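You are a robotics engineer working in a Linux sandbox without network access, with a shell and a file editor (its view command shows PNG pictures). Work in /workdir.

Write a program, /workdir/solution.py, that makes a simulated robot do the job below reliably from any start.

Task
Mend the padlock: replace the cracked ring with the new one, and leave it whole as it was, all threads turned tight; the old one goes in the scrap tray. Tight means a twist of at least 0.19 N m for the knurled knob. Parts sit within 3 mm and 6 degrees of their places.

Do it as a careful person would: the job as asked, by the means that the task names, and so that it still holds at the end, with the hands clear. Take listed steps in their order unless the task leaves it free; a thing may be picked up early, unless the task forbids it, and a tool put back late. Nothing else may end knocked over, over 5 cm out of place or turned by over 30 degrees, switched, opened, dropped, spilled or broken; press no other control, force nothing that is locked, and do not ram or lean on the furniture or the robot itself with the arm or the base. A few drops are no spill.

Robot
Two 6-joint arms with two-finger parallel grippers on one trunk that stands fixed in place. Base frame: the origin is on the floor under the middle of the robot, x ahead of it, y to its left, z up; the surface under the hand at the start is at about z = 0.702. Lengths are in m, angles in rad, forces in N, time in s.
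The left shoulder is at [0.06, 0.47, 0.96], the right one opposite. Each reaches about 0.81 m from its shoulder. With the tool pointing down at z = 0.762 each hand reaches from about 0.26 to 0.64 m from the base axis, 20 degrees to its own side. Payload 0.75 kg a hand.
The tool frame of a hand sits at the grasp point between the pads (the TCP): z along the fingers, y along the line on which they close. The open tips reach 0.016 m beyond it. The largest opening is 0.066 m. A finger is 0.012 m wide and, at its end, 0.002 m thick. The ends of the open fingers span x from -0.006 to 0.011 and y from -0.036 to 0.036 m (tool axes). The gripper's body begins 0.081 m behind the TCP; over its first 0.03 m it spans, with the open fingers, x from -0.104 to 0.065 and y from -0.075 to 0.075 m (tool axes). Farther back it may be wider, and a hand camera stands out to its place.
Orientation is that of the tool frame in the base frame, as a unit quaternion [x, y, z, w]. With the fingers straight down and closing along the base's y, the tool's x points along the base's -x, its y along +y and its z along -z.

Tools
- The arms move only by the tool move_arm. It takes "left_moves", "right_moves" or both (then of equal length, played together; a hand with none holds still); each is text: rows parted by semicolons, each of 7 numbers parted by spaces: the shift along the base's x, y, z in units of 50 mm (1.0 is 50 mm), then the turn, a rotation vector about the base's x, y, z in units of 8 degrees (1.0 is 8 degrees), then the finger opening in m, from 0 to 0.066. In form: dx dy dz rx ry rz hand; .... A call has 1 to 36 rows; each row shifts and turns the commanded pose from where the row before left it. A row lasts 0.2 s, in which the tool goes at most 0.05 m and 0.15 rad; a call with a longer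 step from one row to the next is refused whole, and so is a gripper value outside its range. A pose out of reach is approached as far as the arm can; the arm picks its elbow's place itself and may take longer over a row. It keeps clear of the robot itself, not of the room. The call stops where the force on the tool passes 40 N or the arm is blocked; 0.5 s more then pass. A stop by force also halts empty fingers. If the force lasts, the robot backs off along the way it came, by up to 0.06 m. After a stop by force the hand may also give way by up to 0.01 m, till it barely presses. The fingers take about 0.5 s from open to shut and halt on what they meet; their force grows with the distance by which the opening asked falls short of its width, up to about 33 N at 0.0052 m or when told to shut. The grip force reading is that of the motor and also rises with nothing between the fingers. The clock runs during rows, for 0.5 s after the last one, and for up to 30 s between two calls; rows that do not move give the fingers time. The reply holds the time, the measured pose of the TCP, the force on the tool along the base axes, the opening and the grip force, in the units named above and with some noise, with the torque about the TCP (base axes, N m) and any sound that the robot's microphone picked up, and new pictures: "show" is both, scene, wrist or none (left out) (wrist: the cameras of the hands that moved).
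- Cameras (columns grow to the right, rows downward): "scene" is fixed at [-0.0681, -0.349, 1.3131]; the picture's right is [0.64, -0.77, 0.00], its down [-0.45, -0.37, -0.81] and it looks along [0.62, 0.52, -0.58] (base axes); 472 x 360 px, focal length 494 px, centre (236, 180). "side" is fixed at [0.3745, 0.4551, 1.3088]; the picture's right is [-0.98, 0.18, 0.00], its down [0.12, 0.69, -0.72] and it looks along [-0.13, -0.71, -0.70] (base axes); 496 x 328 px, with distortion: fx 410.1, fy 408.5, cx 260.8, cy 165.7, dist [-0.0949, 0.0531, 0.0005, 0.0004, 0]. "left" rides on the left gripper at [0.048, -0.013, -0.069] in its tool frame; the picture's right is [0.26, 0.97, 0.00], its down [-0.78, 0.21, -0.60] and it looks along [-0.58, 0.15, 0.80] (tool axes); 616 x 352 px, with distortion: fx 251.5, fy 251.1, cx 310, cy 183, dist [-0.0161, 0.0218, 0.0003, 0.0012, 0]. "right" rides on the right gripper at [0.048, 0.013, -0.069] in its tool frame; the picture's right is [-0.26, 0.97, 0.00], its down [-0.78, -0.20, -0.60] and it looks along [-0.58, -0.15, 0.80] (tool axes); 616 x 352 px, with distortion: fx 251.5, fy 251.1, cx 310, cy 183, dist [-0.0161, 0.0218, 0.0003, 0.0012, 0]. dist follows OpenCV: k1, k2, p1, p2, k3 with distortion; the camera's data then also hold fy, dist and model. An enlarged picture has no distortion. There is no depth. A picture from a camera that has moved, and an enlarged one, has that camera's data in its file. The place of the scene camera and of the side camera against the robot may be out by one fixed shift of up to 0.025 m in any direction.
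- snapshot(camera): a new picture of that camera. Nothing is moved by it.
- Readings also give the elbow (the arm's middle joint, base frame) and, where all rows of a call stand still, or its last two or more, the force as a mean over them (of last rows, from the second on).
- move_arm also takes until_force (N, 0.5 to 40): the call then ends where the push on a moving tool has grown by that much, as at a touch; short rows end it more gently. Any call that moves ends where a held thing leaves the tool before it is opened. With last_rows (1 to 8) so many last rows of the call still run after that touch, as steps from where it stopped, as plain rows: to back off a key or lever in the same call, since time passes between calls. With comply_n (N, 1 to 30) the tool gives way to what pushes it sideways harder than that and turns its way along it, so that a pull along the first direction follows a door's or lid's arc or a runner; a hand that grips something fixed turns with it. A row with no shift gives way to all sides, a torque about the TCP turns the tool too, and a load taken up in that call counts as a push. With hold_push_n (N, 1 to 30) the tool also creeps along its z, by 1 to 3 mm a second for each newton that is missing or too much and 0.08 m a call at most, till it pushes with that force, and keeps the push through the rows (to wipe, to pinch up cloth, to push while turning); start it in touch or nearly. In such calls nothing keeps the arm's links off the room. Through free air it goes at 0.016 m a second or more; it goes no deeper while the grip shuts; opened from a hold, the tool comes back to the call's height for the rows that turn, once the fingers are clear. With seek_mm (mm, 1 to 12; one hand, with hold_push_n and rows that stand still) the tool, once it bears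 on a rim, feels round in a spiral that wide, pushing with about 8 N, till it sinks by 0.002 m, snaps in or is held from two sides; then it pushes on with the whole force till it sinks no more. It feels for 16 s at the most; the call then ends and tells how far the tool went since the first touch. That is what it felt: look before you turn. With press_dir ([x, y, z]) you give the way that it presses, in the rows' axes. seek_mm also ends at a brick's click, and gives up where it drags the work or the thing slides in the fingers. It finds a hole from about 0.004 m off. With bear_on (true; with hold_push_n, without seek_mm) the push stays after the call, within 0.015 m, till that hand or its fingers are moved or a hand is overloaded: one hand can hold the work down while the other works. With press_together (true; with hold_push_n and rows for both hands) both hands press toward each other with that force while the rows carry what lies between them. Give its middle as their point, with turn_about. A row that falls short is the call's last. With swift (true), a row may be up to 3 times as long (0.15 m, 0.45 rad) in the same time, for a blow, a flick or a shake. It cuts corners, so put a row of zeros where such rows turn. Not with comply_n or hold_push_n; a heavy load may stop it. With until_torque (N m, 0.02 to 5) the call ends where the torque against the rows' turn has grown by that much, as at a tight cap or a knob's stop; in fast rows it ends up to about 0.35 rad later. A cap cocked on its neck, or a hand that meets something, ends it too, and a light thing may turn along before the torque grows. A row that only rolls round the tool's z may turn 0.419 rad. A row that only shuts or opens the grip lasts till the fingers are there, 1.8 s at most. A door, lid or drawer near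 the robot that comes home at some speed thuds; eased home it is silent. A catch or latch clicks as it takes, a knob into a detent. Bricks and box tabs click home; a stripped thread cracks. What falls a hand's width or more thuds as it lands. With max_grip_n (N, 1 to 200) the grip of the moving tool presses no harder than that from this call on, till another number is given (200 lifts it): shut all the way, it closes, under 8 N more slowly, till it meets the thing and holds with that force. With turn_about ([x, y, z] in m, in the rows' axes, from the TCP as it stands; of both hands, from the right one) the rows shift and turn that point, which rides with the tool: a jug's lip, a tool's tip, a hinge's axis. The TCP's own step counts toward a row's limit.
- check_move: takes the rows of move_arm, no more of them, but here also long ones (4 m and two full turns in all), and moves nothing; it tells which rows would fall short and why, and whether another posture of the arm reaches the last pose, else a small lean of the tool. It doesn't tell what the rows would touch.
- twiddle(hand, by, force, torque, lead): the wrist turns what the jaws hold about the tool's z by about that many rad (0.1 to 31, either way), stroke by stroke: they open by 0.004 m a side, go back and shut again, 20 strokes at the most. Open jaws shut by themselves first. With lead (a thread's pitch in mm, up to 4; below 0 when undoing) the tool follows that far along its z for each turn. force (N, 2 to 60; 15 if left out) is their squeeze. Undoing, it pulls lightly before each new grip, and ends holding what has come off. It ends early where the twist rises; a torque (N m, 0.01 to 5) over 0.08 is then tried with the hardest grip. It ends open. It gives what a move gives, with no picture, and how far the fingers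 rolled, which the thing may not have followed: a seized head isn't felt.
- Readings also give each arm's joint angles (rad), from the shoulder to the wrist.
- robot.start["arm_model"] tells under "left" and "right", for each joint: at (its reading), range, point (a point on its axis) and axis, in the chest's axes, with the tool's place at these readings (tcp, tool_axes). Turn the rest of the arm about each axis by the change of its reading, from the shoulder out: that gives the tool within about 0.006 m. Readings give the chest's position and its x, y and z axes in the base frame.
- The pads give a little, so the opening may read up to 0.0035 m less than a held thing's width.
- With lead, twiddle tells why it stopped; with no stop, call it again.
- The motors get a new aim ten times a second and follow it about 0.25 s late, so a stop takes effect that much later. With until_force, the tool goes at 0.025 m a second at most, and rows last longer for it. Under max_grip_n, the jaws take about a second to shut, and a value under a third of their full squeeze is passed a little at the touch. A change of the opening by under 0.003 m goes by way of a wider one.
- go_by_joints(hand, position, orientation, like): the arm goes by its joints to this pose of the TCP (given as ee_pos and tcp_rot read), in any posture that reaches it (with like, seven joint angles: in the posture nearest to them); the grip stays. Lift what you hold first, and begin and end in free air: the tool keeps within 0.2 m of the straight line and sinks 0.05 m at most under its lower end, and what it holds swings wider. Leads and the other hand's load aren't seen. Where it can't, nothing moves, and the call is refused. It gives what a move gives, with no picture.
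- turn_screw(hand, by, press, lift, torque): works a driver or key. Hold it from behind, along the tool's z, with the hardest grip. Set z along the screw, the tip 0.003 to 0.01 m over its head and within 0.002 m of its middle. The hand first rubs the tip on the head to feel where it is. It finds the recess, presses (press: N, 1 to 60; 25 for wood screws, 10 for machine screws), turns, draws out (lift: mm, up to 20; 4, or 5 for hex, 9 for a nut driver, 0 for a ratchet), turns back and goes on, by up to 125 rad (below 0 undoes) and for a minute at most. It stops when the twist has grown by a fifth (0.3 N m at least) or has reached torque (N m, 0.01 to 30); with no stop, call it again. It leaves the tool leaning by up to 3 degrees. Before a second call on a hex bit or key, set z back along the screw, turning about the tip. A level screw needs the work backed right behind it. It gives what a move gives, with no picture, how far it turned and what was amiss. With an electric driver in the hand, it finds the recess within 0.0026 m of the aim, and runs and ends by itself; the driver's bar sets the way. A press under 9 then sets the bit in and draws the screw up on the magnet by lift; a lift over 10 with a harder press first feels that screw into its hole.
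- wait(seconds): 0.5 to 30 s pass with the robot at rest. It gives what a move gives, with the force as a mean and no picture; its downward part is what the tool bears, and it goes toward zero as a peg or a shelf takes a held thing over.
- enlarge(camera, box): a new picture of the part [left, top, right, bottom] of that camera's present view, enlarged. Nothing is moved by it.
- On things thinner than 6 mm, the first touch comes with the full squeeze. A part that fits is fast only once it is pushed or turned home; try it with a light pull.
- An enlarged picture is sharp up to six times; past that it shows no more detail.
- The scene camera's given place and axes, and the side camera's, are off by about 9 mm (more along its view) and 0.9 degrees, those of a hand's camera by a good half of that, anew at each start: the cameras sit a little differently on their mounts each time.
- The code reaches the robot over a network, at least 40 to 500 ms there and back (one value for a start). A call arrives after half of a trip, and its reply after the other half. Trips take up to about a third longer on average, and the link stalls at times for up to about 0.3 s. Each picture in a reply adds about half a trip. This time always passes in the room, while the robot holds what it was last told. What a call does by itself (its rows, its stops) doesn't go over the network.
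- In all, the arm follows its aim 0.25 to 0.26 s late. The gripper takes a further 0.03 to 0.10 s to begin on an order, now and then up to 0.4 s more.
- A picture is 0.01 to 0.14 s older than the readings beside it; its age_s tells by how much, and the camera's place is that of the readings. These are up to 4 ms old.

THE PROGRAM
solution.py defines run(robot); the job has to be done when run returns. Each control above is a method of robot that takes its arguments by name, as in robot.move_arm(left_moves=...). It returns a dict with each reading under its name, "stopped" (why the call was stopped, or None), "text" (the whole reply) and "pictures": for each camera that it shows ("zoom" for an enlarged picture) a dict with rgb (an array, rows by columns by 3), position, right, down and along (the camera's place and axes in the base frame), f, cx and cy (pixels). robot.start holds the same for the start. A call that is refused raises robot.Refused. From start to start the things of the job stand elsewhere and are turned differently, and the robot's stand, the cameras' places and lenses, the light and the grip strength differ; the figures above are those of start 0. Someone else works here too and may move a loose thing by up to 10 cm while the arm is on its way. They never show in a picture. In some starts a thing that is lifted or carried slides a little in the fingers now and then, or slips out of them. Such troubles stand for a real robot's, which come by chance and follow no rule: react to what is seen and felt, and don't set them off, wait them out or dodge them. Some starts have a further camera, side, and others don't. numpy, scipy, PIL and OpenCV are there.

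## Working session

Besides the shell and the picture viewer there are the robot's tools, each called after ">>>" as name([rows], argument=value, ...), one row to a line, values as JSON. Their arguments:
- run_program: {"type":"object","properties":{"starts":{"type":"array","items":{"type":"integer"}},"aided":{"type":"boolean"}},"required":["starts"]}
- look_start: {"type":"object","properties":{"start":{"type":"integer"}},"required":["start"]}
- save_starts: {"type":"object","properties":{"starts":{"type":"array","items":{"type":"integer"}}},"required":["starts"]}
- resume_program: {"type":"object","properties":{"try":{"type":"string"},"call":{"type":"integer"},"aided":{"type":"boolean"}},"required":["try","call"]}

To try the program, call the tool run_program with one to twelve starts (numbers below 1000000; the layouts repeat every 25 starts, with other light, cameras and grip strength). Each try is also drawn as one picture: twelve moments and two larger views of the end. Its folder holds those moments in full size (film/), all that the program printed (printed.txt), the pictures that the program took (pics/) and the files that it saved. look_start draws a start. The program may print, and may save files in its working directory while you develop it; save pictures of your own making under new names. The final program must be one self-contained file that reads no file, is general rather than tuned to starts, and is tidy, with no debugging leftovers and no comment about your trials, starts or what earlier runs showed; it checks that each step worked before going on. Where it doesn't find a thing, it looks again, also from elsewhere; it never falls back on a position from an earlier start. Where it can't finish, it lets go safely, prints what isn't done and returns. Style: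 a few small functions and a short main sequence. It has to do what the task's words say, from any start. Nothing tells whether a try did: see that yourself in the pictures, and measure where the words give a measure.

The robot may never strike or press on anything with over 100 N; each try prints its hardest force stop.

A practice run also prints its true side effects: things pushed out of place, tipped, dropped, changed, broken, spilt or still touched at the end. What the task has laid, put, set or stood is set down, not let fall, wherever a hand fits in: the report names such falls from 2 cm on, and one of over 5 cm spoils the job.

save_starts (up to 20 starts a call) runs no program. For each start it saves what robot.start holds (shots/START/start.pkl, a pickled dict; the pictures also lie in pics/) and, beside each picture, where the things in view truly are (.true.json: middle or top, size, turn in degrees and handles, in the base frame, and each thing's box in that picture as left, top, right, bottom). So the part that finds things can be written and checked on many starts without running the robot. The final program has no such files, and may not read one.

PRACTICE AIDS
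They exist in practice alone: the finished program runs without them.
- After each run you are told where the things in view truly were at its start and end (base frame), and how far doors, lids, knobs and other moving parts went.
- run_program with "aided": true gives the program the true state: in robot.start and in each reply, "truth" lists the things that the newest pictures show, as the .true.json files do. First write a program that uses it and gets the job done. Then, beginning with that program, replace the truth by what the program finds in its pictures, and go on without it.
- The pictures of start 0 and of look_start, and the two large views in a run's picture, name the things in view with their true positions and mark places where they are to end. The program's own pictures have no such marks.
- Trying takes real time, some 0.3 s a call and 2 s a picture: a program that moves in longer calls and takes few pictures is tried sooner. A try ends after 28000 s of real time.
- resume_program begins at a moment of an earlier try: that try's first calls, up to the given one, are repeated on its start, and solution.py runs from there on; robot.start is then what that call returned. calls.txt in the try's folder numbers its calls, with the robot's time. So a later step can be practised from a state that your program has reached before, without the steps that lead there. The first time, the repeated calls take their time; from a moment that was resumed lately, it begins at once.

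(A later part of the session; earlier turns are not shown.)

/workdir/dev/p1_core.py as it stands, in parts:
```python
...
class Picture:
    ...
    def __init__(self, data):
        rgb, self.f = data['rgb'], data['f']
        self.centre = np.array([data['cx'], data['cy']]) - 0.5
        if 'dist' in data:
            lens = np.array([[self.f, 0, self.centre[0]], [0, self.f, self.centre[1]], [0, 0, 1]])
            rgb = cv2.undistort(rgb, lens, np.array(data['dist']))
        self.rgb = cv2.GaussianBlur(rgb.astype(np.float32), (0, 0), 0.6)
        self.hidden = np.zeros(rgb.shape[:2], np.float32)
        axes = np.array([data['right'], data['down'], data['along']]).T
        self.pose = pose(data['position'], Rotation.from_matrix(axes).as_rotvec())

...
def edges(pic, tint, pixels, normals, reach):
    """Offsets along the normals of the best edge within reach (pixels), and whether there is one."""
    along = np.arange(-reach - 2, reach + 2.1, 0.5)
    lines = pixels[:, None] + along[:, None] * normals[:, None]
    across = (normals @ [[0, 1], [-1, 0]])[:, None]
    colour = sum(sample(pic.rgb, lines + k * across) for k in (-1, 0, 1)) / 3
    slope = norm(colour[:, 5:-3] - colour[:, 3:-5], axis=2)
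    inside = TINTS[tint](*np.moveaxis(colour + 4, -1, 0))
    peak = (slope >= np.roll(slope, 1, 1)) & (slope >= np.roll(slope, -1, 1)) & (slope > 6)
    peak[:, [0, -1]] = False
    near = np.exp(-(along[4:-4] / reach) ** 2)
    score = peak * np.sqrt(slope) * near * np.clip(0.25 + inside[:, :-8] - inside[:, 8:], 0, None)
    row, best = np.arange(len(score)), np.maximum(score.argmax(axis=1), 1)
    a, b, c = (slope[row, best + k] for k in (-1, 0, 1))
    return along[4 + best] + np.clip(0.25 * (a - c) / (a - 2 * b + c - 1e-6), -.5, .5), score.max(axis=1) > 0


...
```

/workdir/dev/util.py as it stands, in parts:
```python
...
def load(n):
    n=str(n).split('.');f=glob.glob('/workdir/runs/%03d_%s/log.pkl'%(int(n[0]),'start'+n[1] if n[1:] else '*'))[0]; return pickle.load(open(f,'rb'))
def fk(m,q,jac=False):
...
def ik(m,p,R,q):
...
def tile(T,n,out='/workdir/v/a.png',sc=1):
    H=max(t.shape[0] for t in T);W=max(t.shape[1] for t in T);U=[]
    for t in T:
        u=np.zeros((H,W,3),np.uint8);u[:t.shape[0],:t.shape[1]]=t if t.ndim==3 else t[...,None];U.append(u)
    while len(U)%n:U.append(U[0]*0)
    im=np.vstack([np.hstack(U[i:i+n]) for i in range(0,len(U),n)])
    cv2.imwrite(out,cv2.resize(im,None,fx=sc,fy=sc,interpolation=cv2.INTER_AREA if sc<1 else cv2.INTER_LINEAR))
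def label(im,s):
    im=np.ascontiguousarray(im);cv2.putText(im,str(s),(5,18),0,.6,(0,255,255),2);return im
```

```bash
cd /workdir && cat > b2.py <<'E'
import sys;sys.path.insert(0,'/workdir/dev')
from util import *
for s in range(0,25,3):
    d=pickle.load(open(f'shots/{s}/start.pkl','rb'));print(d['left_tcp_rot'],d['right_tcp_rot'],d['left_joint angles'])
runs=['4']+['6.%d'%s for s in (0,1,4,6,8,11,14,18,19,20,21,23)]
for ri,run in enumerate(runs):
    L=load(run);s=L[0][2];h='left' if sum('left_moves' in k for n,k,r in L)>2 else 'right';m=s['arm_model'][h]
    q=np.array(m['at'])[J];P,R,Jc=fk(m,q,True);cR=np.diag([-1.,1,-1]);e=Rot.from_matrix(cR@R.T).as_rotvec()@Jc[3:,1]
    cp=np.array(s[h+'_ee_pos'])+(Jc[:3,1]+Jc[:3,2])*e/2;D=[]
    for n,k,r in L[1:]:
        if n=='move_arm' and h+'_moves' in k:
            rows=np.array([[float(v) for v in row.split()] for row in k[h+'_moves'].split(';')])
            q1=np.array(r[h+'_joint angles'])[J];Q=[]
            for i,w in enumerate(rows):
                cp=cp+w[:3]*.05;cR=Rot.from_rotvec(np.radians(w[3:6]*8)).as_matrix()@cR
                if i>=len(rows)-2:Q.append(ik(m,cp,cR,q1))
            if len(rows)>=3: D.append(np.r_[Q[1]-q1-np.tanh((Q[1]-Q[0])/.002)*[.005,.013,.01,.003,.003,.006]])
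    D=np.array(D)*1000
    print(run,round(e*1000),D.mean(0).round(),D.std(0).round(1), D[:,1].round()[:8],D[:,2].round()[:8])
E
python3 b2.py
```

```text
[0.002, 1.0, 0.009, -0.006] [-0.001, 1.0, -0.007, -0.008] [0.908, 0.309, 0.0, 1.183, 0.0, 1.672, 0.904]
[0.002, 1.0, 0.004, -0.01] [-0.003, 1.0, -0.009, -0.006] [0.382, 0.183, 0.0, 1.52, 0.0, 1.459, 0.379]
[0.001, 1.0, 0.003, -0.01] [-0.004, 1.0, -0.009, -0.007] [0.339, 0.115, 0.0, 1.508, 0.0, 1.539, 0.337]
[0.001, 1.0, 0.003, -0.01] [-0.003, 1.0, -0.01, -0.006] [0.255, 0.232, 0.0, 1.536, -0.002, 1.395, 0.253]
[0.001, 1.0, 0.005, -0.01] [-0.004, 1.0, -0.009, -0.006] [0.464, 0.293, 0.0, 1.408, -0.002, 1.463, 0.463]
[0.001, 1.0, 0.003, -0.009] [-0.003, 1.0, -0.01, -0.007] [0.443, 0.07, 0.0, 1.677, 0.002, 1.414, 0.44]
[0.003, 1.0, 0.008, -0.008] [-0.001, 1.0, -0.003, -0.01] [0.801, 0.489, 0.0, 1.183, 0.0, 1.491, 0.794]
[0.002, 1.0, 0.005, -0.011] [-0.002, 1.0, -0.009, -0.008] [0.546, 0.213, 0.0, 1.543, 0.002, 1.41, 0.541]
[0.001, 1.0, 0.004, -0.011] [-0.003, 1.0, -0.01, -0.005] [0.363, 0.274, 0.0, 1.496, 0.0, 1.395, 0.361]
4 -19 [ -1. -16. -12.   3.   0.  -1.] [ 5.1 12.3 10.1  3.8  5.8  5.6] [ -6.  -7.  -3. -37. -34. -11.  -9. -19.] [-24. -17. -24.   7.   4. -10. -10. -16.]
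6.0 -21 [  0. -18. -12.   1.   0.   4.] [1.2 7.9 6.3 2.8 4.2 1.9] [-12. -19. -33. -11. -24. -12.] [-18. -15.  -7. -20. -11.  -2.]
6.1 -22 [ -1. -14. -22.  -0.   3.   4.] [2.8 6.7 6.  2.8 5.1 4.5] [ -8. -14. -27.  -5. -15. -13.] [-32. -22. -14. -24. -15. -23.]
6.4 -20 [ -1. -19.  -7.   2.  -0.  -1.] [1.9 8.5 3.5 0.6 3.6 1.9] [-17. -22. -32. -17.  -3. -23.] [-11.  -1.  -8.  -4. -11.  -9.]
6.6 -21 [ -1. -19.  -9.   0.   1.  -3.] [3.3 8.5 7.7 2.2 3.9 3.8] [-17. -13. -24. -14. -36. -12.] [-12. -19. -10. -12.   6.  -6.]
6.8 -20 [  0. -22. -18.   1.   4.   4.] [3.3 6.8 3.  1.7 2.8 3.2] [-19. -13. -27. -34. -23. -18.] [-14. -24. -19. -16. -20. -19.]
6.11 -23 [  2. -22. -11.  -1.  -1.   9.] [ 1.5  5.3 11.3  4.1  5.9  3.5] [-26. -17. -21. -22. -32. -16.] [ -2. -12.  -3. -29.   3. -21.]
6.14 -21 [ -2. -16. -10.   0.  -1.   2.] [3.  7.6 2.9 1.4 3.9 4.4] [-12. -15. -23. -20. -24.  -2.] [ -6. -10.  -8. -11. -11. -15.]
6.18 -21 [ -1. -16. -23.  -1.   4.   2.] [2.7 3.4 9.8 2.8 6.3 2.1] [-16.  -9. -19. -17. -16. -18.] [-19. -39.  -9. -23. -32. -18.]
6.19 -22 [ -2. -19.  -7.   1.  -3.  -1.] [1.9 6.6 7.4 1.5 2.7 3.4] [-23. -26. -25. -16. -12.  -9.] [  1.   3. -10. -12. -18.  -7.]
6.20 -21 [  0. -14. -11.   2.   0.   3.] [ 2.2 10.1 11.   1.6  8.9  1.3] [-10. -12. -34. -13.  -0. -13.] [-27. -23.  -3.  -3.   2. -15.]
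6.21 -23 [ -1. -25. -10.  -1.   1.   3.] [3.3 7.7 8.1 2.9 5.3 5.3] [-28. -15. -31. -17. -37. -22.] [  2. -21. -20.  -6.  -6.  -9.]
6.23 -22 [  2. -18. -15.  -1.  -1.   5.] [2.9 2.4 4.6 1.6 5.1 3.7] [-15. -19. -22. -15. -17. -17.] [-14.  -9. -21. -11. -13. -21.]
```

```bash
cd /workdir && mv dev/p1_core.py dev/old_core.py && cat > dev/p1_shapes.py <<'E'
"""Mend the letter padlock: knob off, end plate off, change the top ring, end plate on, knob on and tight.

Unless said otherwise, poses are in the board's frame: the origin on its top under the spindle, x toward the pin."""
import cv2
import numpy as np
from numpy.linalg import inv, norm
from scipy.spatial import ConvexHull
from scipy.spatial.transform import Rotation

MM, DEG = 0.001, np.pi / 180
OPEN = 0.066


class Trouble(Exception):
    """A step did not work."""


# ---------------------------------------------------------------- poses and shapes

def pose(shift=(0, 0, 0), turn=(0, 0, 0)):
    """4x4 pose from a shift and a rotation vector."""
    T = np.eye(4)
    T[:3, :3], T[:3, 3] = cv2.Rodrigues(np.array(turn, float))[0], shift
    return T


def carry(T, points):
    return np.asarray(points) @ T[:3, :3].T + T[:3, 3]


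def gap(a, b):
    """Shift and rotation vector that lead from pose a to pose b."""
    return np.r_[b[:3, 3] - a[:3, 3], Rotation.from_matrix(b[:3, :3] @ a[:3, :3].T).as_rotvec()]


def moved(T, step):
    """Pose T shifted, and turned about its own origin, by a step as gap gives it."""
    out = pose(turn=step[3:]) @ T
    out[:3, 3] = T[:3, 3] + step[:3]
    return out


def raised(T, height):
    return pose([0, 0, height]) @ T


def spun(angle):
    return pose(turn=[0, 0, angle])


def lean(T):
    return np.arccos(np.clip(T[2, 2], -1, 1))


def spread(*sigmas):
    return np.diag(np.square(sigmas))


def ramp(value, low, high):
    return np.clip((value - low) / (high - low), 0, 1)


def loop(x0, x1, half, radius, z):
    """Outline of a rectangle with rounded corners at height z; sizes in mm."""
    corners = [(x1 - radius, half - radius), (x0 + radius, half - radius),
               (x0 + radius, radius - half), (x1 - radius, radius - half)]
    return np.array([[x + radius * np.cos(a), y + radius * np.sin(a), z] for k, (x, y) in enumerate(corners)
                     for a in np.linspace(k, k + 1, 11) * np.pi / 2]) * MM


def circle(radius, z, x=0):
    return loop(x - radius, x + radius, radius, radius, z)


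TINTS = {
    'wood': lambda r, g, b: ramp(r, 55, 95) * ramp(g / r, .5, .6) * ramp(g / r, 1.14, 1.06)
    * ramp(b / r, .17, .3) * ramp(b / g, 1.06, 1),
    'brass': lambda r, g, b: ramp(r, 35, 60) * ramp(g / r, .4, .5) * ramp(g / r, 1.05, .95) * ramp(b / r, .36, .24),
    'blue': lambda r, g, b: ramp(b / g, 1.15, 1.4) * ramp(b / r, 1.05, 1.4),
    'green': lambda r, g, b: ramp(g / r, 1.1, 1.4) * ramp(g / b, 1.1, 1.35),
    'red': lambda r, g, b: ramp(r / g, 1.3, 1.6) * ramp(b / g, .62, .75),
    'dark': lambda r, g, b: ramp(r, 110, 60),
    'any': lambda r, g, b: 0 * r + .5,
}


class Shape:
    """A convex body. Rims are further edges, each with +1 on a face that looks up or -1 on one that looks down.

    Its outline is looked for only above the given z."""

    def __init__(self, tint, layers, rims=(), above=-1.0):
        self.tint, self.points, self.rims, self.above = tint, np.vstack(layers), rims, above
        self.planes = np.unique(ConvexHull(self.points).equations.round(6), axis=0)
        self.size = np.ptp(self.points, axis=0)

    def beyond(self, T, points):
        """How far each point lies outside each face of the body at pose T."""
        return carry(inv(T), points) @ self.planes[:, :3].T + self.planes[:, 3]


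BOARD = Shape('wood', [loop(-85, 85, 170, 0, z) for z in (-10, 0)], [(loop(-18.5, 56.6, 18.5, 0, 9.5), 1)], -1e-4)
POCKET = Shape('wood', [loop(-36, 73, 36, 0, z) for z in (0, 9.5)])
TRAY = Shape('red', [loop(-42.5, 42.5, 37.5, 5, z) for z in (-11, 11)])
FRAME = [Shape('any', [circle(17.5, z) for z in (12, 48)]),
         Shape('any', [circle(6, z, 44) for z in (12, 61)]),
         Shape('any', [circle(2.9, z, 44) for z in (61, 69)]),
         Shape('any', [circle(5.8, z) for z in (48, 79)])]
RING = Shape('blue', [circle(17.5, z) for z in (-6, 6)], [(circle(7.3, 6 * s), s) for s in (1, -1)])
PLATE = Shape('brass', [loop(-36.8, 36.8, 17.8, 11.4, z) for z in (-4, 4)],
              [(circle(4.4, 4 * s, 25), s) for s in (1, -1)])
KNOB = Shape('any', [circle(8.5, -11), circle(13, -3), circle(13, 8), circle(10.8, 11)], [(circle(10.8, 11), 1)], -4 * MM)
FINGERS = [Shape('dark', [np.array([[9, -.08, 16], [9, 1.6, 16], [-1.05, -.08, 16], [-1.05, 1.6, 16], [18.75, 4.5, -34],
                                    [18.75, 23.75, -34], [-17.8, 4.5, -34], [-30, 24, -34]]) * [MM, s * MM, MM]],
                 above=-6 * MM) for s in (1, -1)]
KNUCKLES = [Shape('dark', [[[x * MM, s * y * MM, z * MM] for y in (3, 26) for x, z in
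                            ((19, -32), (28, -38), (31, -47), (27, -80), (-36, -80), (-36, -40))]]) for s in (1, -1)]


E
cat > dev/p2_vision.py <<'E'
# ---------------------------------------------------------------- pictures

class Picture:
    """An undistorted picture with its camera's pose and the bodies (shape, pose, margin) that stand in its view."""

    def __init__(self, data):
        rgb, self.f, self.bodies = data['rgb'], data['f'], []
        self.centre, self.size = np.array([data['cx'], data['cy']]) - 0.5, np.array(rgb.shape[1::-1])
        if 'dist' in data:
            lens = np.array([[self.f, 0, self.centre[0]], [0, self.f, self.centre[1]], [0, 0, 1]])
            rgb = cv2.undistort(rgb, lens, np.array(data['dist']))
        self.rgb = cv2.GaussianBlur(rgb.astype(np.float32), (0, 0), 0.6)
        axes = np.array([data['right'], data['down'], data['along']]).T
        self.pose = pose(data['position'], Rotation.from_matrix(axes).as_rotvec())

    def project(self, points):
        seen = carry(inv(self.pose), points)
        return seen[..., :2] / np.maximum(seen[..., 2:], 2 * MM) * self.f + self.centre

    def colours(self, pixels):
        pixels = np.clip(pixels, 0, self.size - 1).astype(np.float32)
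        return cv2.remap(self.rgb, pixels, None, cv2.INTER_LINEAR)

    def sees(self, points, more=()):
        """Whether the points are in the picture with no body before them."""
        seen = (abs(self.project(points) - self.size / 2) < self.size / 2 - 3).all(axis=-1)
        for shape, T, margin in [*self.bodies, *more]:
            eye = shape.beyond(T, self.pose[:3, 3])
            closing = eye - shape.beyond(T, points[seen]) + 1e-12
            crossing = (eye - margin) / closing
            enters = np.where(closing > 0, crossing, 0).max(axis=-1, initial=0)
            seen[seen] = enters > np.where(closing < 0, crossing, 1).min(axis=-1, initial=1)
        return seen


def tinted(name, colours):
    return TINTS[name](*np.moveaxis(colours + 4, -1, 0))


def trace(pic, T, path, side=1):
    """Points every few pixels round a closed path on a thing at pose T, with their normals in the picture."""
    path = np.vstack([path, path[0]])
    steps = np.diff(pic.project(carry(T, path)), axis=0)
    run = np.r_[0, np.cumsum(np.minimum(norm(steps, axis=1), 900) + 1e-9)]
    at = np.arange(0.5, run[-1], min(4, run[-1] / 24 + 0.1))
    normals = steps[np.searchsorted(run, at) - 1] @ [[0, -side], [side, 0]]
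    return np.array([np.interp(at, run, c) for c in path.T]).T, normals / (norm(normals, axis=1)[:, None] + 1e-12)


def outline(pic, T, shape):
    """Points on the silhouette and the facing rims of a shape at pose T, with normals that lead out of it."""
    order = cv2.convexHull(pic.project(carry(T, shape.points)).astype(np.float32), returnPoints=False)[:, 0]
    eye = (inv(T) @ pic.pose)[2, 3]
    pieces = [trace(pic, T, shape.points[order])]
    pieces += [trace(pic, T, rim, up) for rim, up in shape.rims if (eye - rim[0, 2]) * up > 0]
    points, normals = (np.vstack(column) for column in zip(*pieces))
    keep = points[:, 2] > shape.above
    return carry(T, points[keep]), normals[keep]


def edges(pic, tint, pixels, normals, reach):
    """Offsets along the normals of the best edge within reach (pixels), and whether there is one."""
    along = np.arange(-reach - 2, reach + 2.1, 0.5)
    lines = pixels[:, None] + along[:, None] * normals[:, None]
    across = (normals @ [[0, 1], [-1, 0]])[:, None]
    colour = sum(pic.colours(lines + k * across) for k in (-1, 0, 1)) / 3
    slope, inside = norm(colour[:, 5:-3] - colour[:, 3:-5], axis=2), tinted(tint, colour)
    peak = (slope >= np.roll(slope, 1, 1)) & (slope >= np.roll(slope, -1, 1)) & (slope > 6)
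    peak[:, [0, -1]] = False
    near = np.exp(-(along[4:-4] / reach) ** 2)
    score = peak * np.sqrt(slope) * near * (0.1 + inside[:, :-8]) * (1.4 - inside[:, 8:])
    row, best = np.arange(len(score)), np.maximum(score.argmax(axis=1), 1)
    a, b, c = (slope[row, best + k] for k in (-1, 0, 1))
    return along[4 + best] + np.clip(0.25 * (a - c) / (a - 2 * b + c - 1e-6), -.5, .5), score.max(axis=1) > 0


def sightings(pic, pieces, reach):
    """Visible outline points of shapes at their poses, with normals, the offsets of their edges and which have one."""
    rows = [np.zeros((0, 7))]
    for shape, T in pieces:
        points, normals = outline(pic, T, shape)
        keep = pic.sees(points, [(other, at, 0.3 * MM) for other, at in pieces if other is not shape])
        if keep.any():
            found = edges(pic, shape.tint, pic.project(points[keep]), normals[keep], reach)
            rows.append(np.column_stack([points[keep], normals[keep], *found]))
    rows = np.vstack(rows)
    return rows[:, :3], rows[:, 3:5], rows[:, 5], rows[:, 6] > 0


def fit(pic, pieces, T, doubt, reach, step=np.zeros(6)):
    """Fit a thing (shapes with their poses on it) to the picture's edges. T and the covariance doubt are the guess.

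    Gives the step from T in the thing's own frame, the covariance that is left and the share of its outline found."""
    left, share = doubt, 0.0
    for reach in np.geomspace(reach, 2.5, 2 + int(2 * np.log(reach / 2.5))):
        now = T @ pose(step[:3], step[3:])
        points, normals, offset, found = sightings(pic, [(shape, now @ at) for shape, at in pieces], reach)
        if len(points) < 12:
            return step, doubt, 0.0
        pixels = pic.project(points)
        nudges = [T @ pose(s[:3], s[3:]) @ inv(now) for s in step + 1e-5 * np.eye(6)]
        slopes = np.array([((pic.project(carry(n, points)) - pixels) * normals).sum(1) for n in nudges]).T / 1e-5
        wanted = offset + slopes @ step
        for width in reach * np.array([1, .6, .4, .3, .3]):
            weight = found / (1 + ((wanted - slopes @ step) / width) ** 2) ** 2 / (0.8 + reach / 8) ** 2
            left = inv(inv(doubt) + slopes.T @ (slopes * weight[:, None]))
            step = left @ slopes.T @ (weight * wanted)
        good = found & (abs(wanted - slopes @ step) < 1.2)
        share = good.mean()
    DEBUG(pic, pixels, good)  #dev
    return step, left, share


def match(pics, shape, centre, half, turns):
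    """Level pose within half of the centre at which the shape's tint shows best, and a score of up to 1."""
    cell, rim = shape.size[0] / 60 + MM, shape.size[1] / 12 + 5 * MM
    x, y = np.mgrid[-half:half:cell, -half:half:cell]
    grid = np.dstack([x, y, 0 * x]) + centre
    top = grid + [0, 0, shape.points[:, 2].max()]
    votes = 0
    for pic in pics:
        colours = pic.colours(pic.project(top))
        other = tinted('red', colours) + tinted('brass', colours) if shape is BOARD else 0
        votes = votes + np.clip(2 * tinted(shape.tint, colours) + other - 1, -1, 1) * pic.sees(top) / len(pics)
    count = int((norm(shape.size[:2]) / 2 + rim) / cell)
    around = np.mgrid[-count:count + 1, -count:count + 1, :1][..., 0].transpose(1, 2, 0) * cell
    best = []
    for turn in turns:
        out = shape.beyond(raised(spun(turn), MM), around).max(axis=-1)
        inner, outer = out < 0, (out >= 0) & (out < rim)
        stencil = 0.65 * inner / inner.sum() - 0.35 * outer / outer.sum()
        score = cv2.filter2D(votes, -1, stencil, borderType=cv2.BORDER_CONSTANT)
        best.append((score.max(), pose(grid.reshape(-1, 3)[score.argmax()], [0, 0, turn])))
    return max(best, key=lambda found: found[0])


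E
cat > dev/p3_arm.py <<'E'
# ---------------------------------------------------------------- the arm

DOWN = pose(turn=[0, np.pi, 0])
JOINTS = [0, 1, 3, 4, 5, 6]
FRICTION = np.array([5, 13, 10, 3, 3, 6]) * 0.001       # how far each joint trails its aim, rad
REACH = 0.6045                                          # shoulder to wrist
HAND = 0.2                                              # wrist to TCP


def hand(tips, yaw=0.0, tilt=0.0):
    """Pose of a tool that points down with its fingertips at a place and its camera looking along yaw."""
    return pose(tips, [0, 0, yaw]) @ pose(turn=[0, -tilt, 0]) @ DOWN @ pose([-3 * MM, 0, -16 * MM])


def fingers(opening, shapes=FINGERS + KNUCKLES):
    return [(shape, pose([0, opening / 2 * (-1) ** k, 0])) for k, shape in enumerate(shapes)]


class Arm:
    """One arm. From its own pictures it learns 18 errors: of its joints, of the board's pose, of its camera's mount."""

    def __init__(self, robot, name):
        self.robot, self.name = robot, name
        model, chest = robot.start['arm_model'][name], np.array(robot.start['chest position'])
        self.zero, self.limits = np.array(model['at'])[JOINTS], np.array(model['range'])[JOINTS].T
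        self.pivots = np.array(model['point'])[JOINTS] + chest
        self.axes = np.array([np.array(model['axis'][j]) / norm(model['axis'][j]) for j in JOINTS])
        self.home = pose(model['tcp'] + chest, Rotation.from_matrix(np.transpose(model['tool_axes'])).as_rotvec())
        self.lens = Picture(robot.start['pictures'][name])
        self.take(robot.start)
        self.rough_board, self.rough_mount = np.eye(4), inv(self.forward(self.read)[0]) @ self.lens.pose
        self.aim, self.grip, self.sag = None, OPEN, np.array([0, -.02, -.012, 0, 0, 0])
        self.forget()

    def forget(self):
        self.errors, self.looked = np.zeros(18), self.read
        self.doubt = spread(.01, .01, .01, .04, .04, .05, .02, .02, .01, .003, .003, .06, *[.006] * 3, *[.01] * 3)

    @property
    def q(self):
        return self.read + self.errors[:6]

    @property
    def board(self):
        """The board's pose in the base frame."""
        return self.rough_board @ pose(self.errors[6:9], self.errors[9:12])

    @property
    def mount(self):
        return self.rough_mount @ pose(self.errors[12:15], self.errors[15:])

    @property
    def tool(self):
        return self.tool_at(self.q)

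    @property
    def shoulder(self):
        return carry(inv(self.board), self.pivots[1])

    def tool_at(self, q):
        return inv(self.board) @ self.forward(q)[0]

    def forward(self, q):
        """Tool pose in the base frame at joint angles q, and the Jacobian there."""
        T, axes, pivots = np.eye(4), [], []
        for axis, pivot, angle in zip(self.axes, self.pivots, q - self.zero):
            axes.append(T[:3, :3] @ axis)
            pivots.append(carry(T, pivot))
            turn = pose(turn=axis * angle)
            turn[:3, 3] = pivot - turn[:3, :3] @ pivot
            T = T @ turn
        T = T @ self.home
        return T, np.hstack([np.cross(axes, T[:3, 3] - pivots), axes]).T

    def inverse(self, T):
        """Joint angles that put the tool at T, or None."""
        if norm(carry(T, [0, 0, -HAND]) - self.shoulder) > REACH:
            return None
        q = np.array([self.zero[0], .5, 1.3, 0, 1.3, 0])
        for _ in range(30):
            now, jacobian = self.forward(q)
            miss = gap(now, self.board @ T)
            if abs(miss).max() < 2e-5:
                return q if (q == np.clip(q, self.limits[0] + .15, self.limits[1] - .15)).all() else None
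            step = np.linalg.solve(jacobian.T @ jacobian + 1e-6 * np.eye(6), jacobian.T @ miss)
            q = q + step * min(1, 0.5 / abs(step[:5]).max())
            q[2], q[5] = max(q[2], 0.25), (q[5] + np.pi) % (2 * np.pi) - np.pi
        return None

    def take(self, reply):
        """Take in the readings of a reply; the tool's place refines the joint angles, which come rounded."""
        self.reply, self.opening = reply, reply[self.name + '_opening']
        q = np.array(reply[self.name + '_joint angles'])[JOINTS]
        T, jacobian = self.forward(q)
        miss = reply[self.name + '_ee_pos'] - T[:3, 3]
        self.read = q + jacobian[:3].T @ np.linalg.solve(jacobian[:3] @ jacobian[:3].T + 0.005 * np.eye(3), miss)

    def jump(self, T):
        """Go to T through free air by an absolute command, after which the joints' aim is known."""
        self.aim = self.inverse(T) - self.errors[:6] + self.sag
        T = self.forward(self.aim)[0]
        self.take(self.robot.go_by_joints(hand=self.name, position=T[:3, 3].tolist(),
                                          orientation=Rotation.from_matrix(T[:3, :3]).as_quat().tolist(),
                                          like=np.insert(self.aim, 2, 0).tolist()))

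    def send(self, aims, **options):
        """Command a series of joint aims, one row each."""
        for first in range(0, len(aims), 36):
            chunk = [self.aim] + list(aims[first:first + 36])
            poses = [self.forward(q)[0] for q in chunk]
            rows = [np.r_[gap(a, b) / ([.05] * 3 + [8 * DEG] * 3), self.grip] for a, b in zip(poses, poses[1:])]
            text = '; '.join(' '.join('%.5f' % v for v in row) for row in rows)
            self.take(self.robot.move_arm(**{self.name + '_moves': text}, **options))
            self.aim = chunk[-1]
            if self.reply['stopped']:
                self.aim = self.read + self.sag
                raise Trouble(self.reply['stopped'])

    def follow(self, path, free=True):
        """Go along a series of joint angles, leading each joint by its sag and friction. Free moves teach the sag."""
        before, strain, aims = self.q, self.aim - self.read - self.sag, []
        for q, step in zip(path, np.diff([before, *path], axis=0)):
            slides = abs(step) * len(path) > 0.002
            strain = np.where(slides, np.sign(step) * FRICTION, np.clip(strain, -FRICTION, FRICTION) * 0.8)
            aims.append(q - self.errors[:6] + self.sag + strain)
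        self.send(aims)
        if free:
            lag = self.aim - self.read - self.sag
            slid = slides & (abs(self.q - before) > 0.003)
            self.sag = self.sag + [.3, .6, .6, .1, .1, .2] * (lag - np.where(slid, strain, np.clip(lag, -FRICTION, FRICTION)))
        NOTE('follow', miss=gap(self.tool, self.tool_at(path[-1])), err=path[-1] - self.q, sag=self.sag)  #dev

    def glide(self, T, speed=0.05, free=True):
        """Take the tool straight to T."""
        start = self.tool
        way = gap(start, T)
        count = int(max(norm(way[:3]) / (0.2 * speed), norm(way[3:]) / 0.1)) + 2
        path = [self.inverse(moved(start, way * (k + 1) / count)) for k in range(count)]
        if any(q is None for q in path):
            raise Trouble('a pose is out of reach')
        self.follow(path, free)

    def trim(self, T, within=0.5 * MM):
        """Take out what is left of a sideways miss with the wrist, whose joints stick least."""
        for _ in range(4):
            miss = gap(self.board @ self.tool, self.board @ T)
            NOTE('trim', miss=miss)  #dev
            if norm(miss * [1, 1, 0, 0, 0, .025]) < within:
                return
            step = np.linalg.solve(self.forward(self.q)[1][[0, 1, 5], 3:], miss[[0, 1, 5]]).clip(-.04, .04)
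            aim = self.read[3:] + self.sag[3:] + step + np.sign(step) * FRICTION[3:]
            aim = np.where((aim - self.aim[3:]) * np.sign(step) < abs(step) / 2, self.aim[3:] + step / 2, aim)
            aim = np.r_[self.aim[:3], np.where(abs(step) > [.001, .001, .008], aim, self.aim[3:])]
            self.send([(self.aim + aim) / 2, aim])

    def set_grip(self, opening):
        self.grip = opening
        self.send([self.aim])

    def picture(self, at=None, zoom=1.0):
        """A picture from the hand, enlarged round the point at."""
        size = self.lens.size
        self.lens.pose = self.tool @ self.mount
        middle = size / 2 if at is None else self.lens.project(at)
        corner = np.clip(middle - size / zoom / 2, 0, size - size / zoom)
        box = [int(v) for v in np.r_[corner, corner + size / zoom]]
        pic = Picture(self.robot.enlarge(camera=self.name, box=box)['pictures']['zoom'])
        pic.read, pic.opening = self.read, self.opening
        return self.posed(pic)

    def posed(self, pic, bodies=()):
        """The picture with its camera's pose and the fingers in its view as they are now believed to have been."""
        tool = self.tool_at(pic.read + self.errors[:6])
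        margin = MM + 1.5 * np.sqrt(self.doubt[12, 12])
        pic.pose, pic.bodies = tool @ self.mount, [(s, tool @ at, margin) for s, at in fingers(pic.opening)] + list(bodies)
        return pic

    def learn(self, pic, pieces, eye, reach, least, starts=(np.zeros(6),)):
        """Correct the errors by a thing's edges; eye() gives the camera's pose against that thing."""
        errors, effect = self.errors, []
        pic.pose = eye()
        for self.errors in errors + 1e-5 * np.eye(18):
            effect.append(gap(np.eye(4), pic.pose @ inv(eye())) / 1e-5)
        self.errors, effect = errors, np.transpose(effect)
        doubt = effect @ self.doubt @ effect.T + spread(*[0.1 * MM] * 3, *[0.001] * 3)
        step, left, share = max((fit(pic, pieces, np.eye(4), doubt, reach, s) for s in starts), key=lambda f: f[2])
        NOTE('learn', step=step, share=share)  #dev
        if share > least:
            gain = self.doubt @ effect.T @ inv(doubt)
            self.errors, self.doubt = errors + gain @ step, self.doubt - gain @ (doubt - left) @ gain.T
        return share > least

    def sight_board(self, pic, bodies, reach=6):
        travel = min(abs(pic.read - self.looked).max(), 1)
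        self.doubt[:6, :6] += spread(.001, .002, .002, .003, .003, .003) * (0.1 + travel)
        self.looked = pic.read
        return self.learn(self.posed(pic, bodies), [(BOARD, np.eye(4))],
                          lambda: self.tool_at(pic.read + self.errors[:6]) @ self.mount, reach, 0.55)

    def sight_fingers(self, pic):
        pic.bodies = []
        starts = [np.r_[x, y, 0, 0, 0, 0] for x in (0, -.006, .006) for y in (0, -.006, .006)]
        return self.learn(pic, fingers(pic.opening, FINGERS), lambda: self.mount, 16, 0.7, starts)


E
cat > dev/off.py <<'E'
# offline helpers: load the program's parts with dev hooks
import sys,json;sys.path.insert(0,'/workdir/dev')
from util import *
DOTS=[];NOTES=[]
def NOTE(n,**k): NOTES.append((n,k))
def DEBUG(pic,pixels,good): DOTS.append((pic,pixels,good))
for f in sorted(glob.glob('/workdir/dev/p[0-9]_*.py')): exec(compile(open(f).read(),f,'exec'))
def draw(pic,dots=None,s=1):
    im=cv2.resize(pic.rgb[...,::-1].astype(np.uint8),None,fx=s,fy=s)
    for p,px,good in (dots if dots is not None else [d for d in DOTS if d[0] is pic][-1:]):
        for u,g in zip(px,good): cv2.circle(im,tuple((((u+.5)*s-.5)*8).round().astype(int)),6,(0,255,0) if g else (0,0,255),-1,cv2.LINE_AA,3)
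    return im
class Fake:
    def __init__(s,start): s.start=start
def truth(L,name,upto=None):
    for n,k,r in L[:upto][::-1]:
        for t in r.get('truth') or []:
            if t['name']==name: return t
def shot_truth(s):
    return {t['name']:t for f in sorted(glob.glob(f'/workdir/shots/{s}/pics/*.true.json')) for t in json.load(open(f))['things']}
def yaw(T): return np.degrees(np.arctan2(T[1,0],T[0,0]))
def fmt(T): return '%s yaw %.1f tilt %.1f'%(np.round(T[:3,3]*1000,1),yaw(T),np.degrees(lean(T)))
E
cat > b3.py <<'E'
exec(open('/workdir/dev/off.py').read())
import time
for s in range(25):
    d=pickle.load(open(f'shots/{s}/start.pkl','rb'));R=Fake(d);arms=[Arm(R,n) for n in('left','right')];b=np.array(shot_truth(s)['mending board']['centre'])
    out=[]
    for cams in(('scene','side'),('scene',)):
        pics=[Picture(d['pictures'][c]) for c in cams]
        for a in arms:
            p=Picture(d['pictures'][a.name]);p.read,p.opening=a.read,a.opening;pics.append(a.posed(p))
        t=time.time();sc,B=match(pics,BOARD,[.45,0,.712],.45,np.arange(-90,90,5)*DEG)
        out.append('%.2f %s %.0f'%(sc,np.round((B[:3,3]-b)[:2]*1000),yaw(B)))
    print(s,out,round(time.time()-t,2))
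E
python3 b3.py
```

```text
0 ['0.44 [ 4. -5.] 0', '0.37 [-3. -9.] 0'] 0.31
1 ['0.40 [ 4. 22.] 0', '0.34 [-11. -24.] 0'] 0.25
2 ['0.35 [-11.  13.] -5', '0.30 [-19.  21.] -5'] 0.24
3 ['0.36 [-3. 21.] 0', '0.31 [12. 17.] 0'] 0.26
4 ['0.26 [-15.  17.] 5', '0.22 [-19.  -2.] 5'] 0.25
5 ['0.41 [  4. -21.] 0', '0.30 [  4. -21.] -5'] 0.27
6 ['0.29 [-23.   6.] 0', '0.21 [-306.  178.] 0'] 0.25
7 ['0.42 [-7. 10.] 0', '0.37 [ 4. 13.] 0'] 0.25
8 ['0.30 [-237.  -47.] 0', '0.22 [-30.  -1.] -15'] 0.28
9 ['0.26 [-3.  2.] 0', '0.21 [-15.  -2.] 5'] 0.22
10 ['0.39 [-7.  6.] 5', '0.34 [-7. -2.] 5'] 0.28
11 ['0.36 [  8. -17.] 0', '0.25 [-3. -5.] -5'] 0.24
12 ['0.42 [-3. -6.] 0', '0.33 [-19.   6.] 0'] 0.25
13 ['0.45 [ 4. -9.] 0', '0.39 [ -7. -13.] 5'] 0.3
14 ['0.37 [  4. -17.] -5', '0.33 [  8. -37.] 0'] 0.27
15 ['0.37 [12. -6.] -5', '0.32 [20. 10.] 0'] 0.26
16 ['0.35 [ 0. -6.] 0', '0.28 [-19. -13.] -5'] 0.26
17 ['0.44 [1. 6.] 0', '0.31 [-3.  2.] -5'] 0.25
18 ['0.37 [-3. 22.] 0', '0.27 [-15.   6.] 5'] 0.24
19 ['0.43 [8. 2.] 0', '0.36 [  1. -10.] 0'] 0.29
20 ['0.45 [-3.  2.] 0', '0.37 [-7. -2.] 0'] 0.25
21 ['0.30 [ 8. -2.] 0', '0.25 [20. -5.] 0'] 0.28
22 ['0.36 [12. -9.] 0', '0.32 [12. -9.] 0'] 0.27
23 ['0.32 [-11. -17.] 0', '0.26 [-15. -17.] 0'] 0.26
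24 ['0.29 [16. -6.] 5', '0.21 [-256. -266.] -5'] 0.26
```

```bash
cd /workdir && cat > b4.py <<'E'
exec(open('/workdir/dev/off.py').read())
T=[]
for s in (6,8,24,4):
    d=pickle.load(open(f'shots/{s}/start.pkl','rb'));R=Fake(d);arms=[Arm(R,n) for n in('left','right')]
    pics=[Picture(d['pictures'][c]) for c in ('scene','side')]
    for a in arms:
        p=Picture(d['pictures'][a.name]);p.read,p.opening=a.read,a.opening;pics.append(a.posed(p))
    x,y=np.mgrid[-.45:.45:.004,-.45:.45:.004];g=np.dstack([x,y,0*x])+[.45,0,.712]
    for p in pics:
        c=p.colours(p.project(g));v=p.sees(g)
        T+=[(c*v[...,None])[...,::-1].astype(np.uint8),(127+127*(2*tinted('wood',c)-1)*v).astype(np.uint8)]
tile(T,8,sc=.9)
E
python3 b4.py
```

```text
(no output)
```

View /workdir/v/a.png

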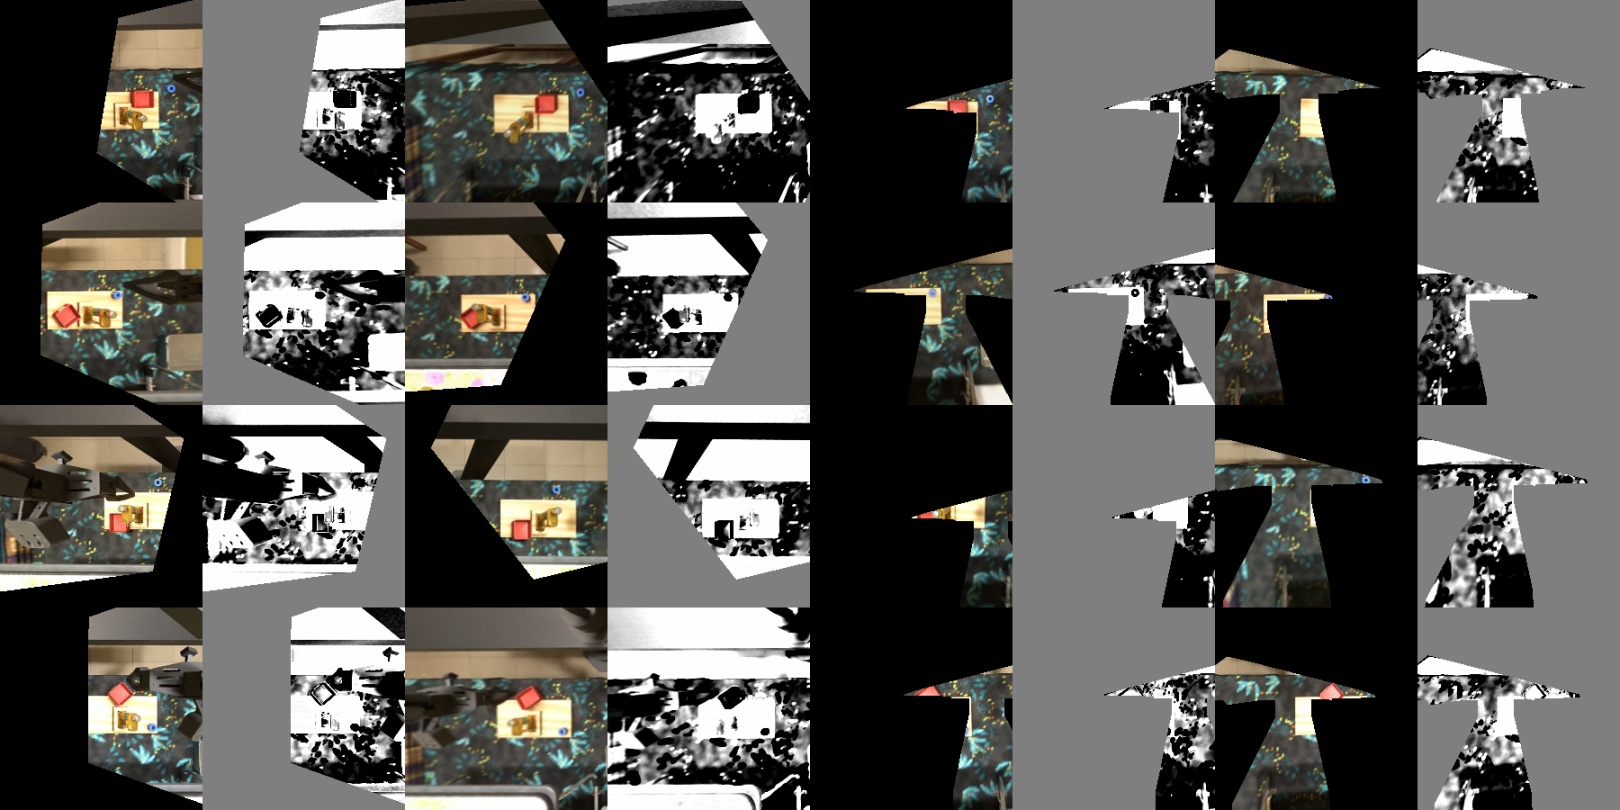

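```bash
cd /workdir && python3 - <<'E'
s=open('dev/p1_shapes.py').read()
a=s.index("TINTS = {");b=s.index("class Shape")
s=s[:a]+'''TINTS = {
    'wood': lambda r, g, b: np.maximum(ramp(r - b, 25, 45) * ramp(g - b - .3 * (r - b), 0, 8) * ramp(g / r, 1.1, 1.03)
                                       * ramp(b / r, .17, .3), ramp(r + g, 480, 500)),
    'brass': lambda r, g, b: ramp(r, 35, 60) * ramp(g / r, .4, .5) * ramp(g / r, 1.05, .95) * ramp(b / r, .36, .24),
    'blue': lambda r, g, b: ramp(b / g, 1.15, 1.4) * ramp(b / r, 1.05, 1.4),
    'green': lambda r, g, b: ramp(g / r, 1.1, 1.4) * ramp(g / b, 1.1, 1.35),
    'red': lambda r, g, b: ramp(r / g, 1.2, 1.45) * ramp(g - b - .3 * (r - b), 4, -4),
    'dark': lambda r, g, b: ramp(r, 110, 60),
    'any': lambda r, g, b: 0 * r + .5,
}


'''+s[b:]
open('dev/p1_shapes.py','w').write(s)
s=open('dev/p2_vision.py').read()
s=s.replace("0.65 * inner / inner.sum() - 0.35 * outer / outer.sum()","(inner / inner.sum() - outer / outer.sum()) / 2")
s=s.replace("shape.size[1] / 12 + 5 * MM","shape.size[1] / 6")
open('dev/p2_vision.py','w').write(s)
E
python3 b3.py
cat > b5.py <<'E'
exec(open('/workdir/dev/off.py').read())
import time
T=[];OUT={}
lock=[(s,np.eye(4),2*MM) for s in FRAME]+[(RING,pose([0,0,.054]),2*MM),(PLATE,pose([.019,0,.065]),2*MM),(KNOB,pose([0,0,.08]),2*MM)]
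for st in (0,1,4,6,8,11,14,18,19,20,21,23):
    L=load('6.%d'%st);h='left' if sum('left_moves' in k for n,k,r in L)>2 else 'right';a=Arm(Fake(L[0][2]),h);pics=[]
    for n,k,r in L[1:]:
        if n=='move_arm':a.take(r)
        if n=='enlarge':p=Picture(r['pictures']['zoom']);p.read,p.opening=a.read,a.opening;pics.append(p)
    b=np.array(truth(L,'mending board')['centre']);a.rough_board=pose([b[0]+.02,b[1]-.02,.712]);t=time.time()
    sc,B=match([a.posed(pics[0])],BOARD,[0,0,0],.3,np.arange(-90,90,3)*DEG);a.rough_board=a.rough_board@B
    NOTES.clear();a.sight_fingers(pics[1]);T.append(label(draw(pics[1]),st))
    sc2,tray=match([a.posed(p,lock) for p in pics[:4]],TRAY,[0,0,.009],.3,np.arange(-90,90,10)*DEG)
    for reach in (20,5):
        for p in pics[:4]: a.sight_board(p,lock+[(TRAY,tray,.005)],reach)
        if reach==20: sc2,tray=match([a.posed(p,lock) for p in pics[:4]],TRAY,[0,0,.009],.3,np.arange(-90,90,10)*DEG)
    a.sight_board(pics[4],lock+[(TRAY,tray,.005)],8)
    print(st,'%.2f %.2f'%(sc,sc2),np.round((tray[:3,3]-truth(L,'scrap tray')['centre']+b)*1000),np.round(a.errors*1000).astype(int),round(time.time()-t,1))
    print('    ',' '.join('%.2f/%.1f/%.1f'%(k['share'],norm(k['step'][:3])*1000,norm(k['step'][3:])/DEG) for n,k in NOTES))
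    T+=[draw(pics[i]) for i in(0,2)];OUT[st]=(a.errors,a.rough_board,a.doubt)
tile(T[:18],3,sc=.9);pickle.dump(OUT,open('dev/cal6.pkl','wb'))
E
python3 b5.py
```

```text
0 ['0.48 [ 8. -5.] 0', '0.38 [-3. -9.] 0'] 0.33
1 ['0.42 [ 4. 14.] 0', '0.38 [-11. -24.] 0'] 0.35
2 ['0.41 [-11.  -2.] 0', '0.34 [-19.  17.] 0'] 0.32
3 ['0.43 [-3. 17.] 0', '0.38 [16. 13.] 0'] 0.31
4 ['0.42 [ 4. -6.] 0', '0.37 [  0. -25.] 0'] 0.31
5 ['0.45 [  4. -21.] 0', '0.35 [ 12. -21.] 0'] 0.3
6 ['0.41 [-23.  10.] 0', '0.30 [-27. -10.] 5'] 0.33
7 ['0.45 [ 1. 10.] 0', '0.42 [ 4. 13.] 0'] 0.31
8 ['0.42 [  4. -17.] 5', '0.37 [ -3. -21.] 5'] 0.33
9 ['0.44 [16. 10.] 0', '0.35 [16. 10.] 0'] 0.33
10 ['0.46 [1. 2.] 0', '0.35 [ 1. -2.] 0'] 0.35
11 ['0.47 [12. -5.] 0', '0.37 [20. -2.] 0'] 0.39
12 ['0.46 [-3. -6.] 0', '0.35 [-19.   2.] 0'] 0.4
13 ['0.54 [  8. -13.] 0', '0.45 [ 4. -5.] 0'] 0.39
14 ['0.41 [  4. -17.] 0', '0.33 [  8. -37.] 0'] 0.36
15 ['0.44 [12. -6.] -5', '0.37 [20. 10.] 0'] 0.32
16 ['0.48 [ 4. -2.] 0', '0.37 [ 0. 33.] 0'] 0.38
17 ['0.49 [1. 6.] 0', '0.39 [-7. -2.] -10'] 0.34
18 ['0.45 [-3. 22.] 0', '0.35 [-7. -1.] 0'] 0.38
19 ['0.53 [ 8. -2.] 0', '0.45 [  8. -10.] 0'] 0.36
20 ['0.53 [-3. -2.] 0', '0.45 [-3. -2.] 0'] 0.36
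21 ['0.44 [ 8. -5.] 0', '0.36 [ 23. -13.] 0'] 0.34
22 ['0.43 [12. -9.] 0', '0.37 [12. -9.] 0'] 0.32
23 ['0.32 [-11. -17.] 0', '0.23 [-264.  -63.] 0'] 0.36
24 ['0.39 [12. -6.] 5', '0.32 [-3. -2.] 5'] 0.34
0 0.35 0.49 [-3. -2. -3.] [ -2   0  -2  24 -25 -39  -3  24  -1   0   0 -31   1  -1  -2   6   3  14] 2.8
     0.99/2.9/0.8 1.00/6.1/4.3 1.00/1.7/0.1 1.00/0.8/0.2 1.00/0.2/0.1 1.00/0.5/0.0 1.00/0.6/0.1 1.00/0.9/0.2 1.00/0.1/0.0 0.99/0.5/0.1
1 0.43 0.61 [ 0. -0.  0.] [  0  -4  -3 -30 -49 -52  22 -27   0   0   0 -42  -3  -4   5   2   0  -6] 2.8
     0.97/7.6/0.4 0.96/10.8/3.5 1.00/3.2/0.4 0.98/1.2/0.2 1.00/0.9/0.3 1.00/1.2/0.1 1.00/0.9/0.1 1.00/0.8/0.1 1.00/0.4/0.1 0.98/2.2/0.4
4 0.39 0.48 [-2.  5. -2.] [  -7   -7    2    6   23  139  -20   -3    2    1    0 -196    4    2    7    6   -8    0] 3.0
     1.00/8.0/0.3 0.41/21.9/9.6 0.37/8.4/5.2 1.00/32.3/19.7 0.95/4.0/0.5 0.74/2.8/0.5 0.90/3.1/0.6 0.41/4.1/0.6 1.00/3.8/0.6 0.29/0.7/0.0
6 0.39 0.74 [-1. -1. -3.] [ -7  -5  -1  63  21 -12 -19 -29   0   1   0  -6  -3  -3  -6 -16  -6   4] 2.8
     1.00/7.3/0.5 0.88/18.7/3.0 0.98/2.4/0.8 0.98/3.8/0.8 0.99/2.4/0.6 1.00/1.7/0.2 0.98/1.3/0.2 1.00/0.9/0.1 0.98/0.5/0.2 1.00/0.2/0.0
8 0.37 0.63 [ 0.  2. -3.] [ -7  -5  -7  59  -1 -23 -23  19   0  -1  -1 -97  -6  -4  -8   7   4   5] 3.0
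     0.99/11.1/0.5 0.96/7.4/5.6 0.86/3.8/0.7 0.97/3.1/1.2 1.00/1.2/0.4 1.00/1.3/0.3 1.00/1.0/0.1 0.97/0.9/0.3 0.99/0.6/0.1 0.99/1.8/0.1
11 0.42 0.28 [-8. -5. -3.] [  1  -4  -1 -38  -4 -45  15   0   2   0   1  48  -4   0   3  -1   4  11] 2.5
     0.98/4.7/0.6 1.00/4.9/2.1 0.99/1.4/0.2 1.00/1.8/0.4 1.00/0.4/0.1 0.99/1.0/0.1 1.00/0.3/0.1 0.99/0.7/0.1 1.00/0.2/0.1 0.92/0.5/0.1
14 0.46 0.44 [-1.  3. -3.] [  4   0  -3 -57  34  29  14  20   1  -2   2  18  -1   1  11  -4  -3  -7] 2.9
     0.95/10.6/0.3 1.00/6.2/3.5 1.00/1.4/0.3 0.91/1.7/0.5 0.99/1.0/0.2 0.99/0.8/0.0 1.00/0.5/0.1 0.92/0.9/0.0 0.99/0.4/0.1 1.00/3.0/0.2
18 0.45 0.54 [-3.  1. -3.] [  0   5   1 -74  28 -36  15 -32  -2   1   0  82  -4  -4   1   6  -6   2] 2.6
     1.00/7.1/0.4 0.94/11.3/5.1 0.99/2.7/0.1 1.00/1.5/0.3 1.00/0.6/0.1 1.00/1.7/0.2 1.00/0.6/0.1 1.00/0.6/0.1 1.00/0.4/0.1 1.00/1.9/0.3
19 0.45 0.47 [-1. -0. -3.] [  0   0   3 -41   8 -33  14  10  -1  -1   1 -43   1  -1  -4 -10   1  -2] 2.7
     0.98/4.5/0.2 0.91/4.3/2.4 1.00/2.2/0.1 0.98/1.8/0.4 0.99/0.3/0.2 1.00/1.2/0.1 1.00/0.5/0.1 0.98/0.9/0.1 1.00/0.2/0.1 1.00/1.8/0.1
20 0.44 0.40 [-0.  1. -3.] [ -5   1  -4  -1  -4  41   3  -8   0   0   0 -37   1  -4  13   2   0  -4] 2.6
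     0.99/13.9/0.4 0.93/11.9/4.5 0.94/1.0/0.1 0.93/3.4/0.9 0.97/2.8/0.5 0.94/1.8/0.4 0.89/1.2/0.1 0.97/0.8/0.2 0.99/1.2/0.3 1.00/1.0/0.2
21 0.48 0.32 [-0.  1. -3.] [ -1  -4  -1  43 -19  12  -3 -28   0   0   1  43  -3   3   0   5  -6   0] 2.6
     0.97/4.9/0.3 0.88/10.7/2.7 1.00/1.0/0.7 0.99/0.7/0.1 0.96/0.8/0.2 1.00/1.0/0.1 1.00/0.2/0.0 0.98/0.6/0.1 0.96/0.4/0.1 0.99/1.8/0.2
23 0.27 0.32 [ 9. -0. -3.] [-15  19   6  15 -40 -87   6  34 -14   1  -1  82   2  -1   0   3  -1   2] 3.0
     1.00/2.2/0.2 0.83/18.4/2.4 0.86/21.2/1.7 0.89/4.8/1.4 1.00/4.4/0.8 0.89/3.4/0.5 0.93/2.0/0.5 1.00/1.9/0.1 1.00/1.7/0.3 0.57/2.5/0.5
```

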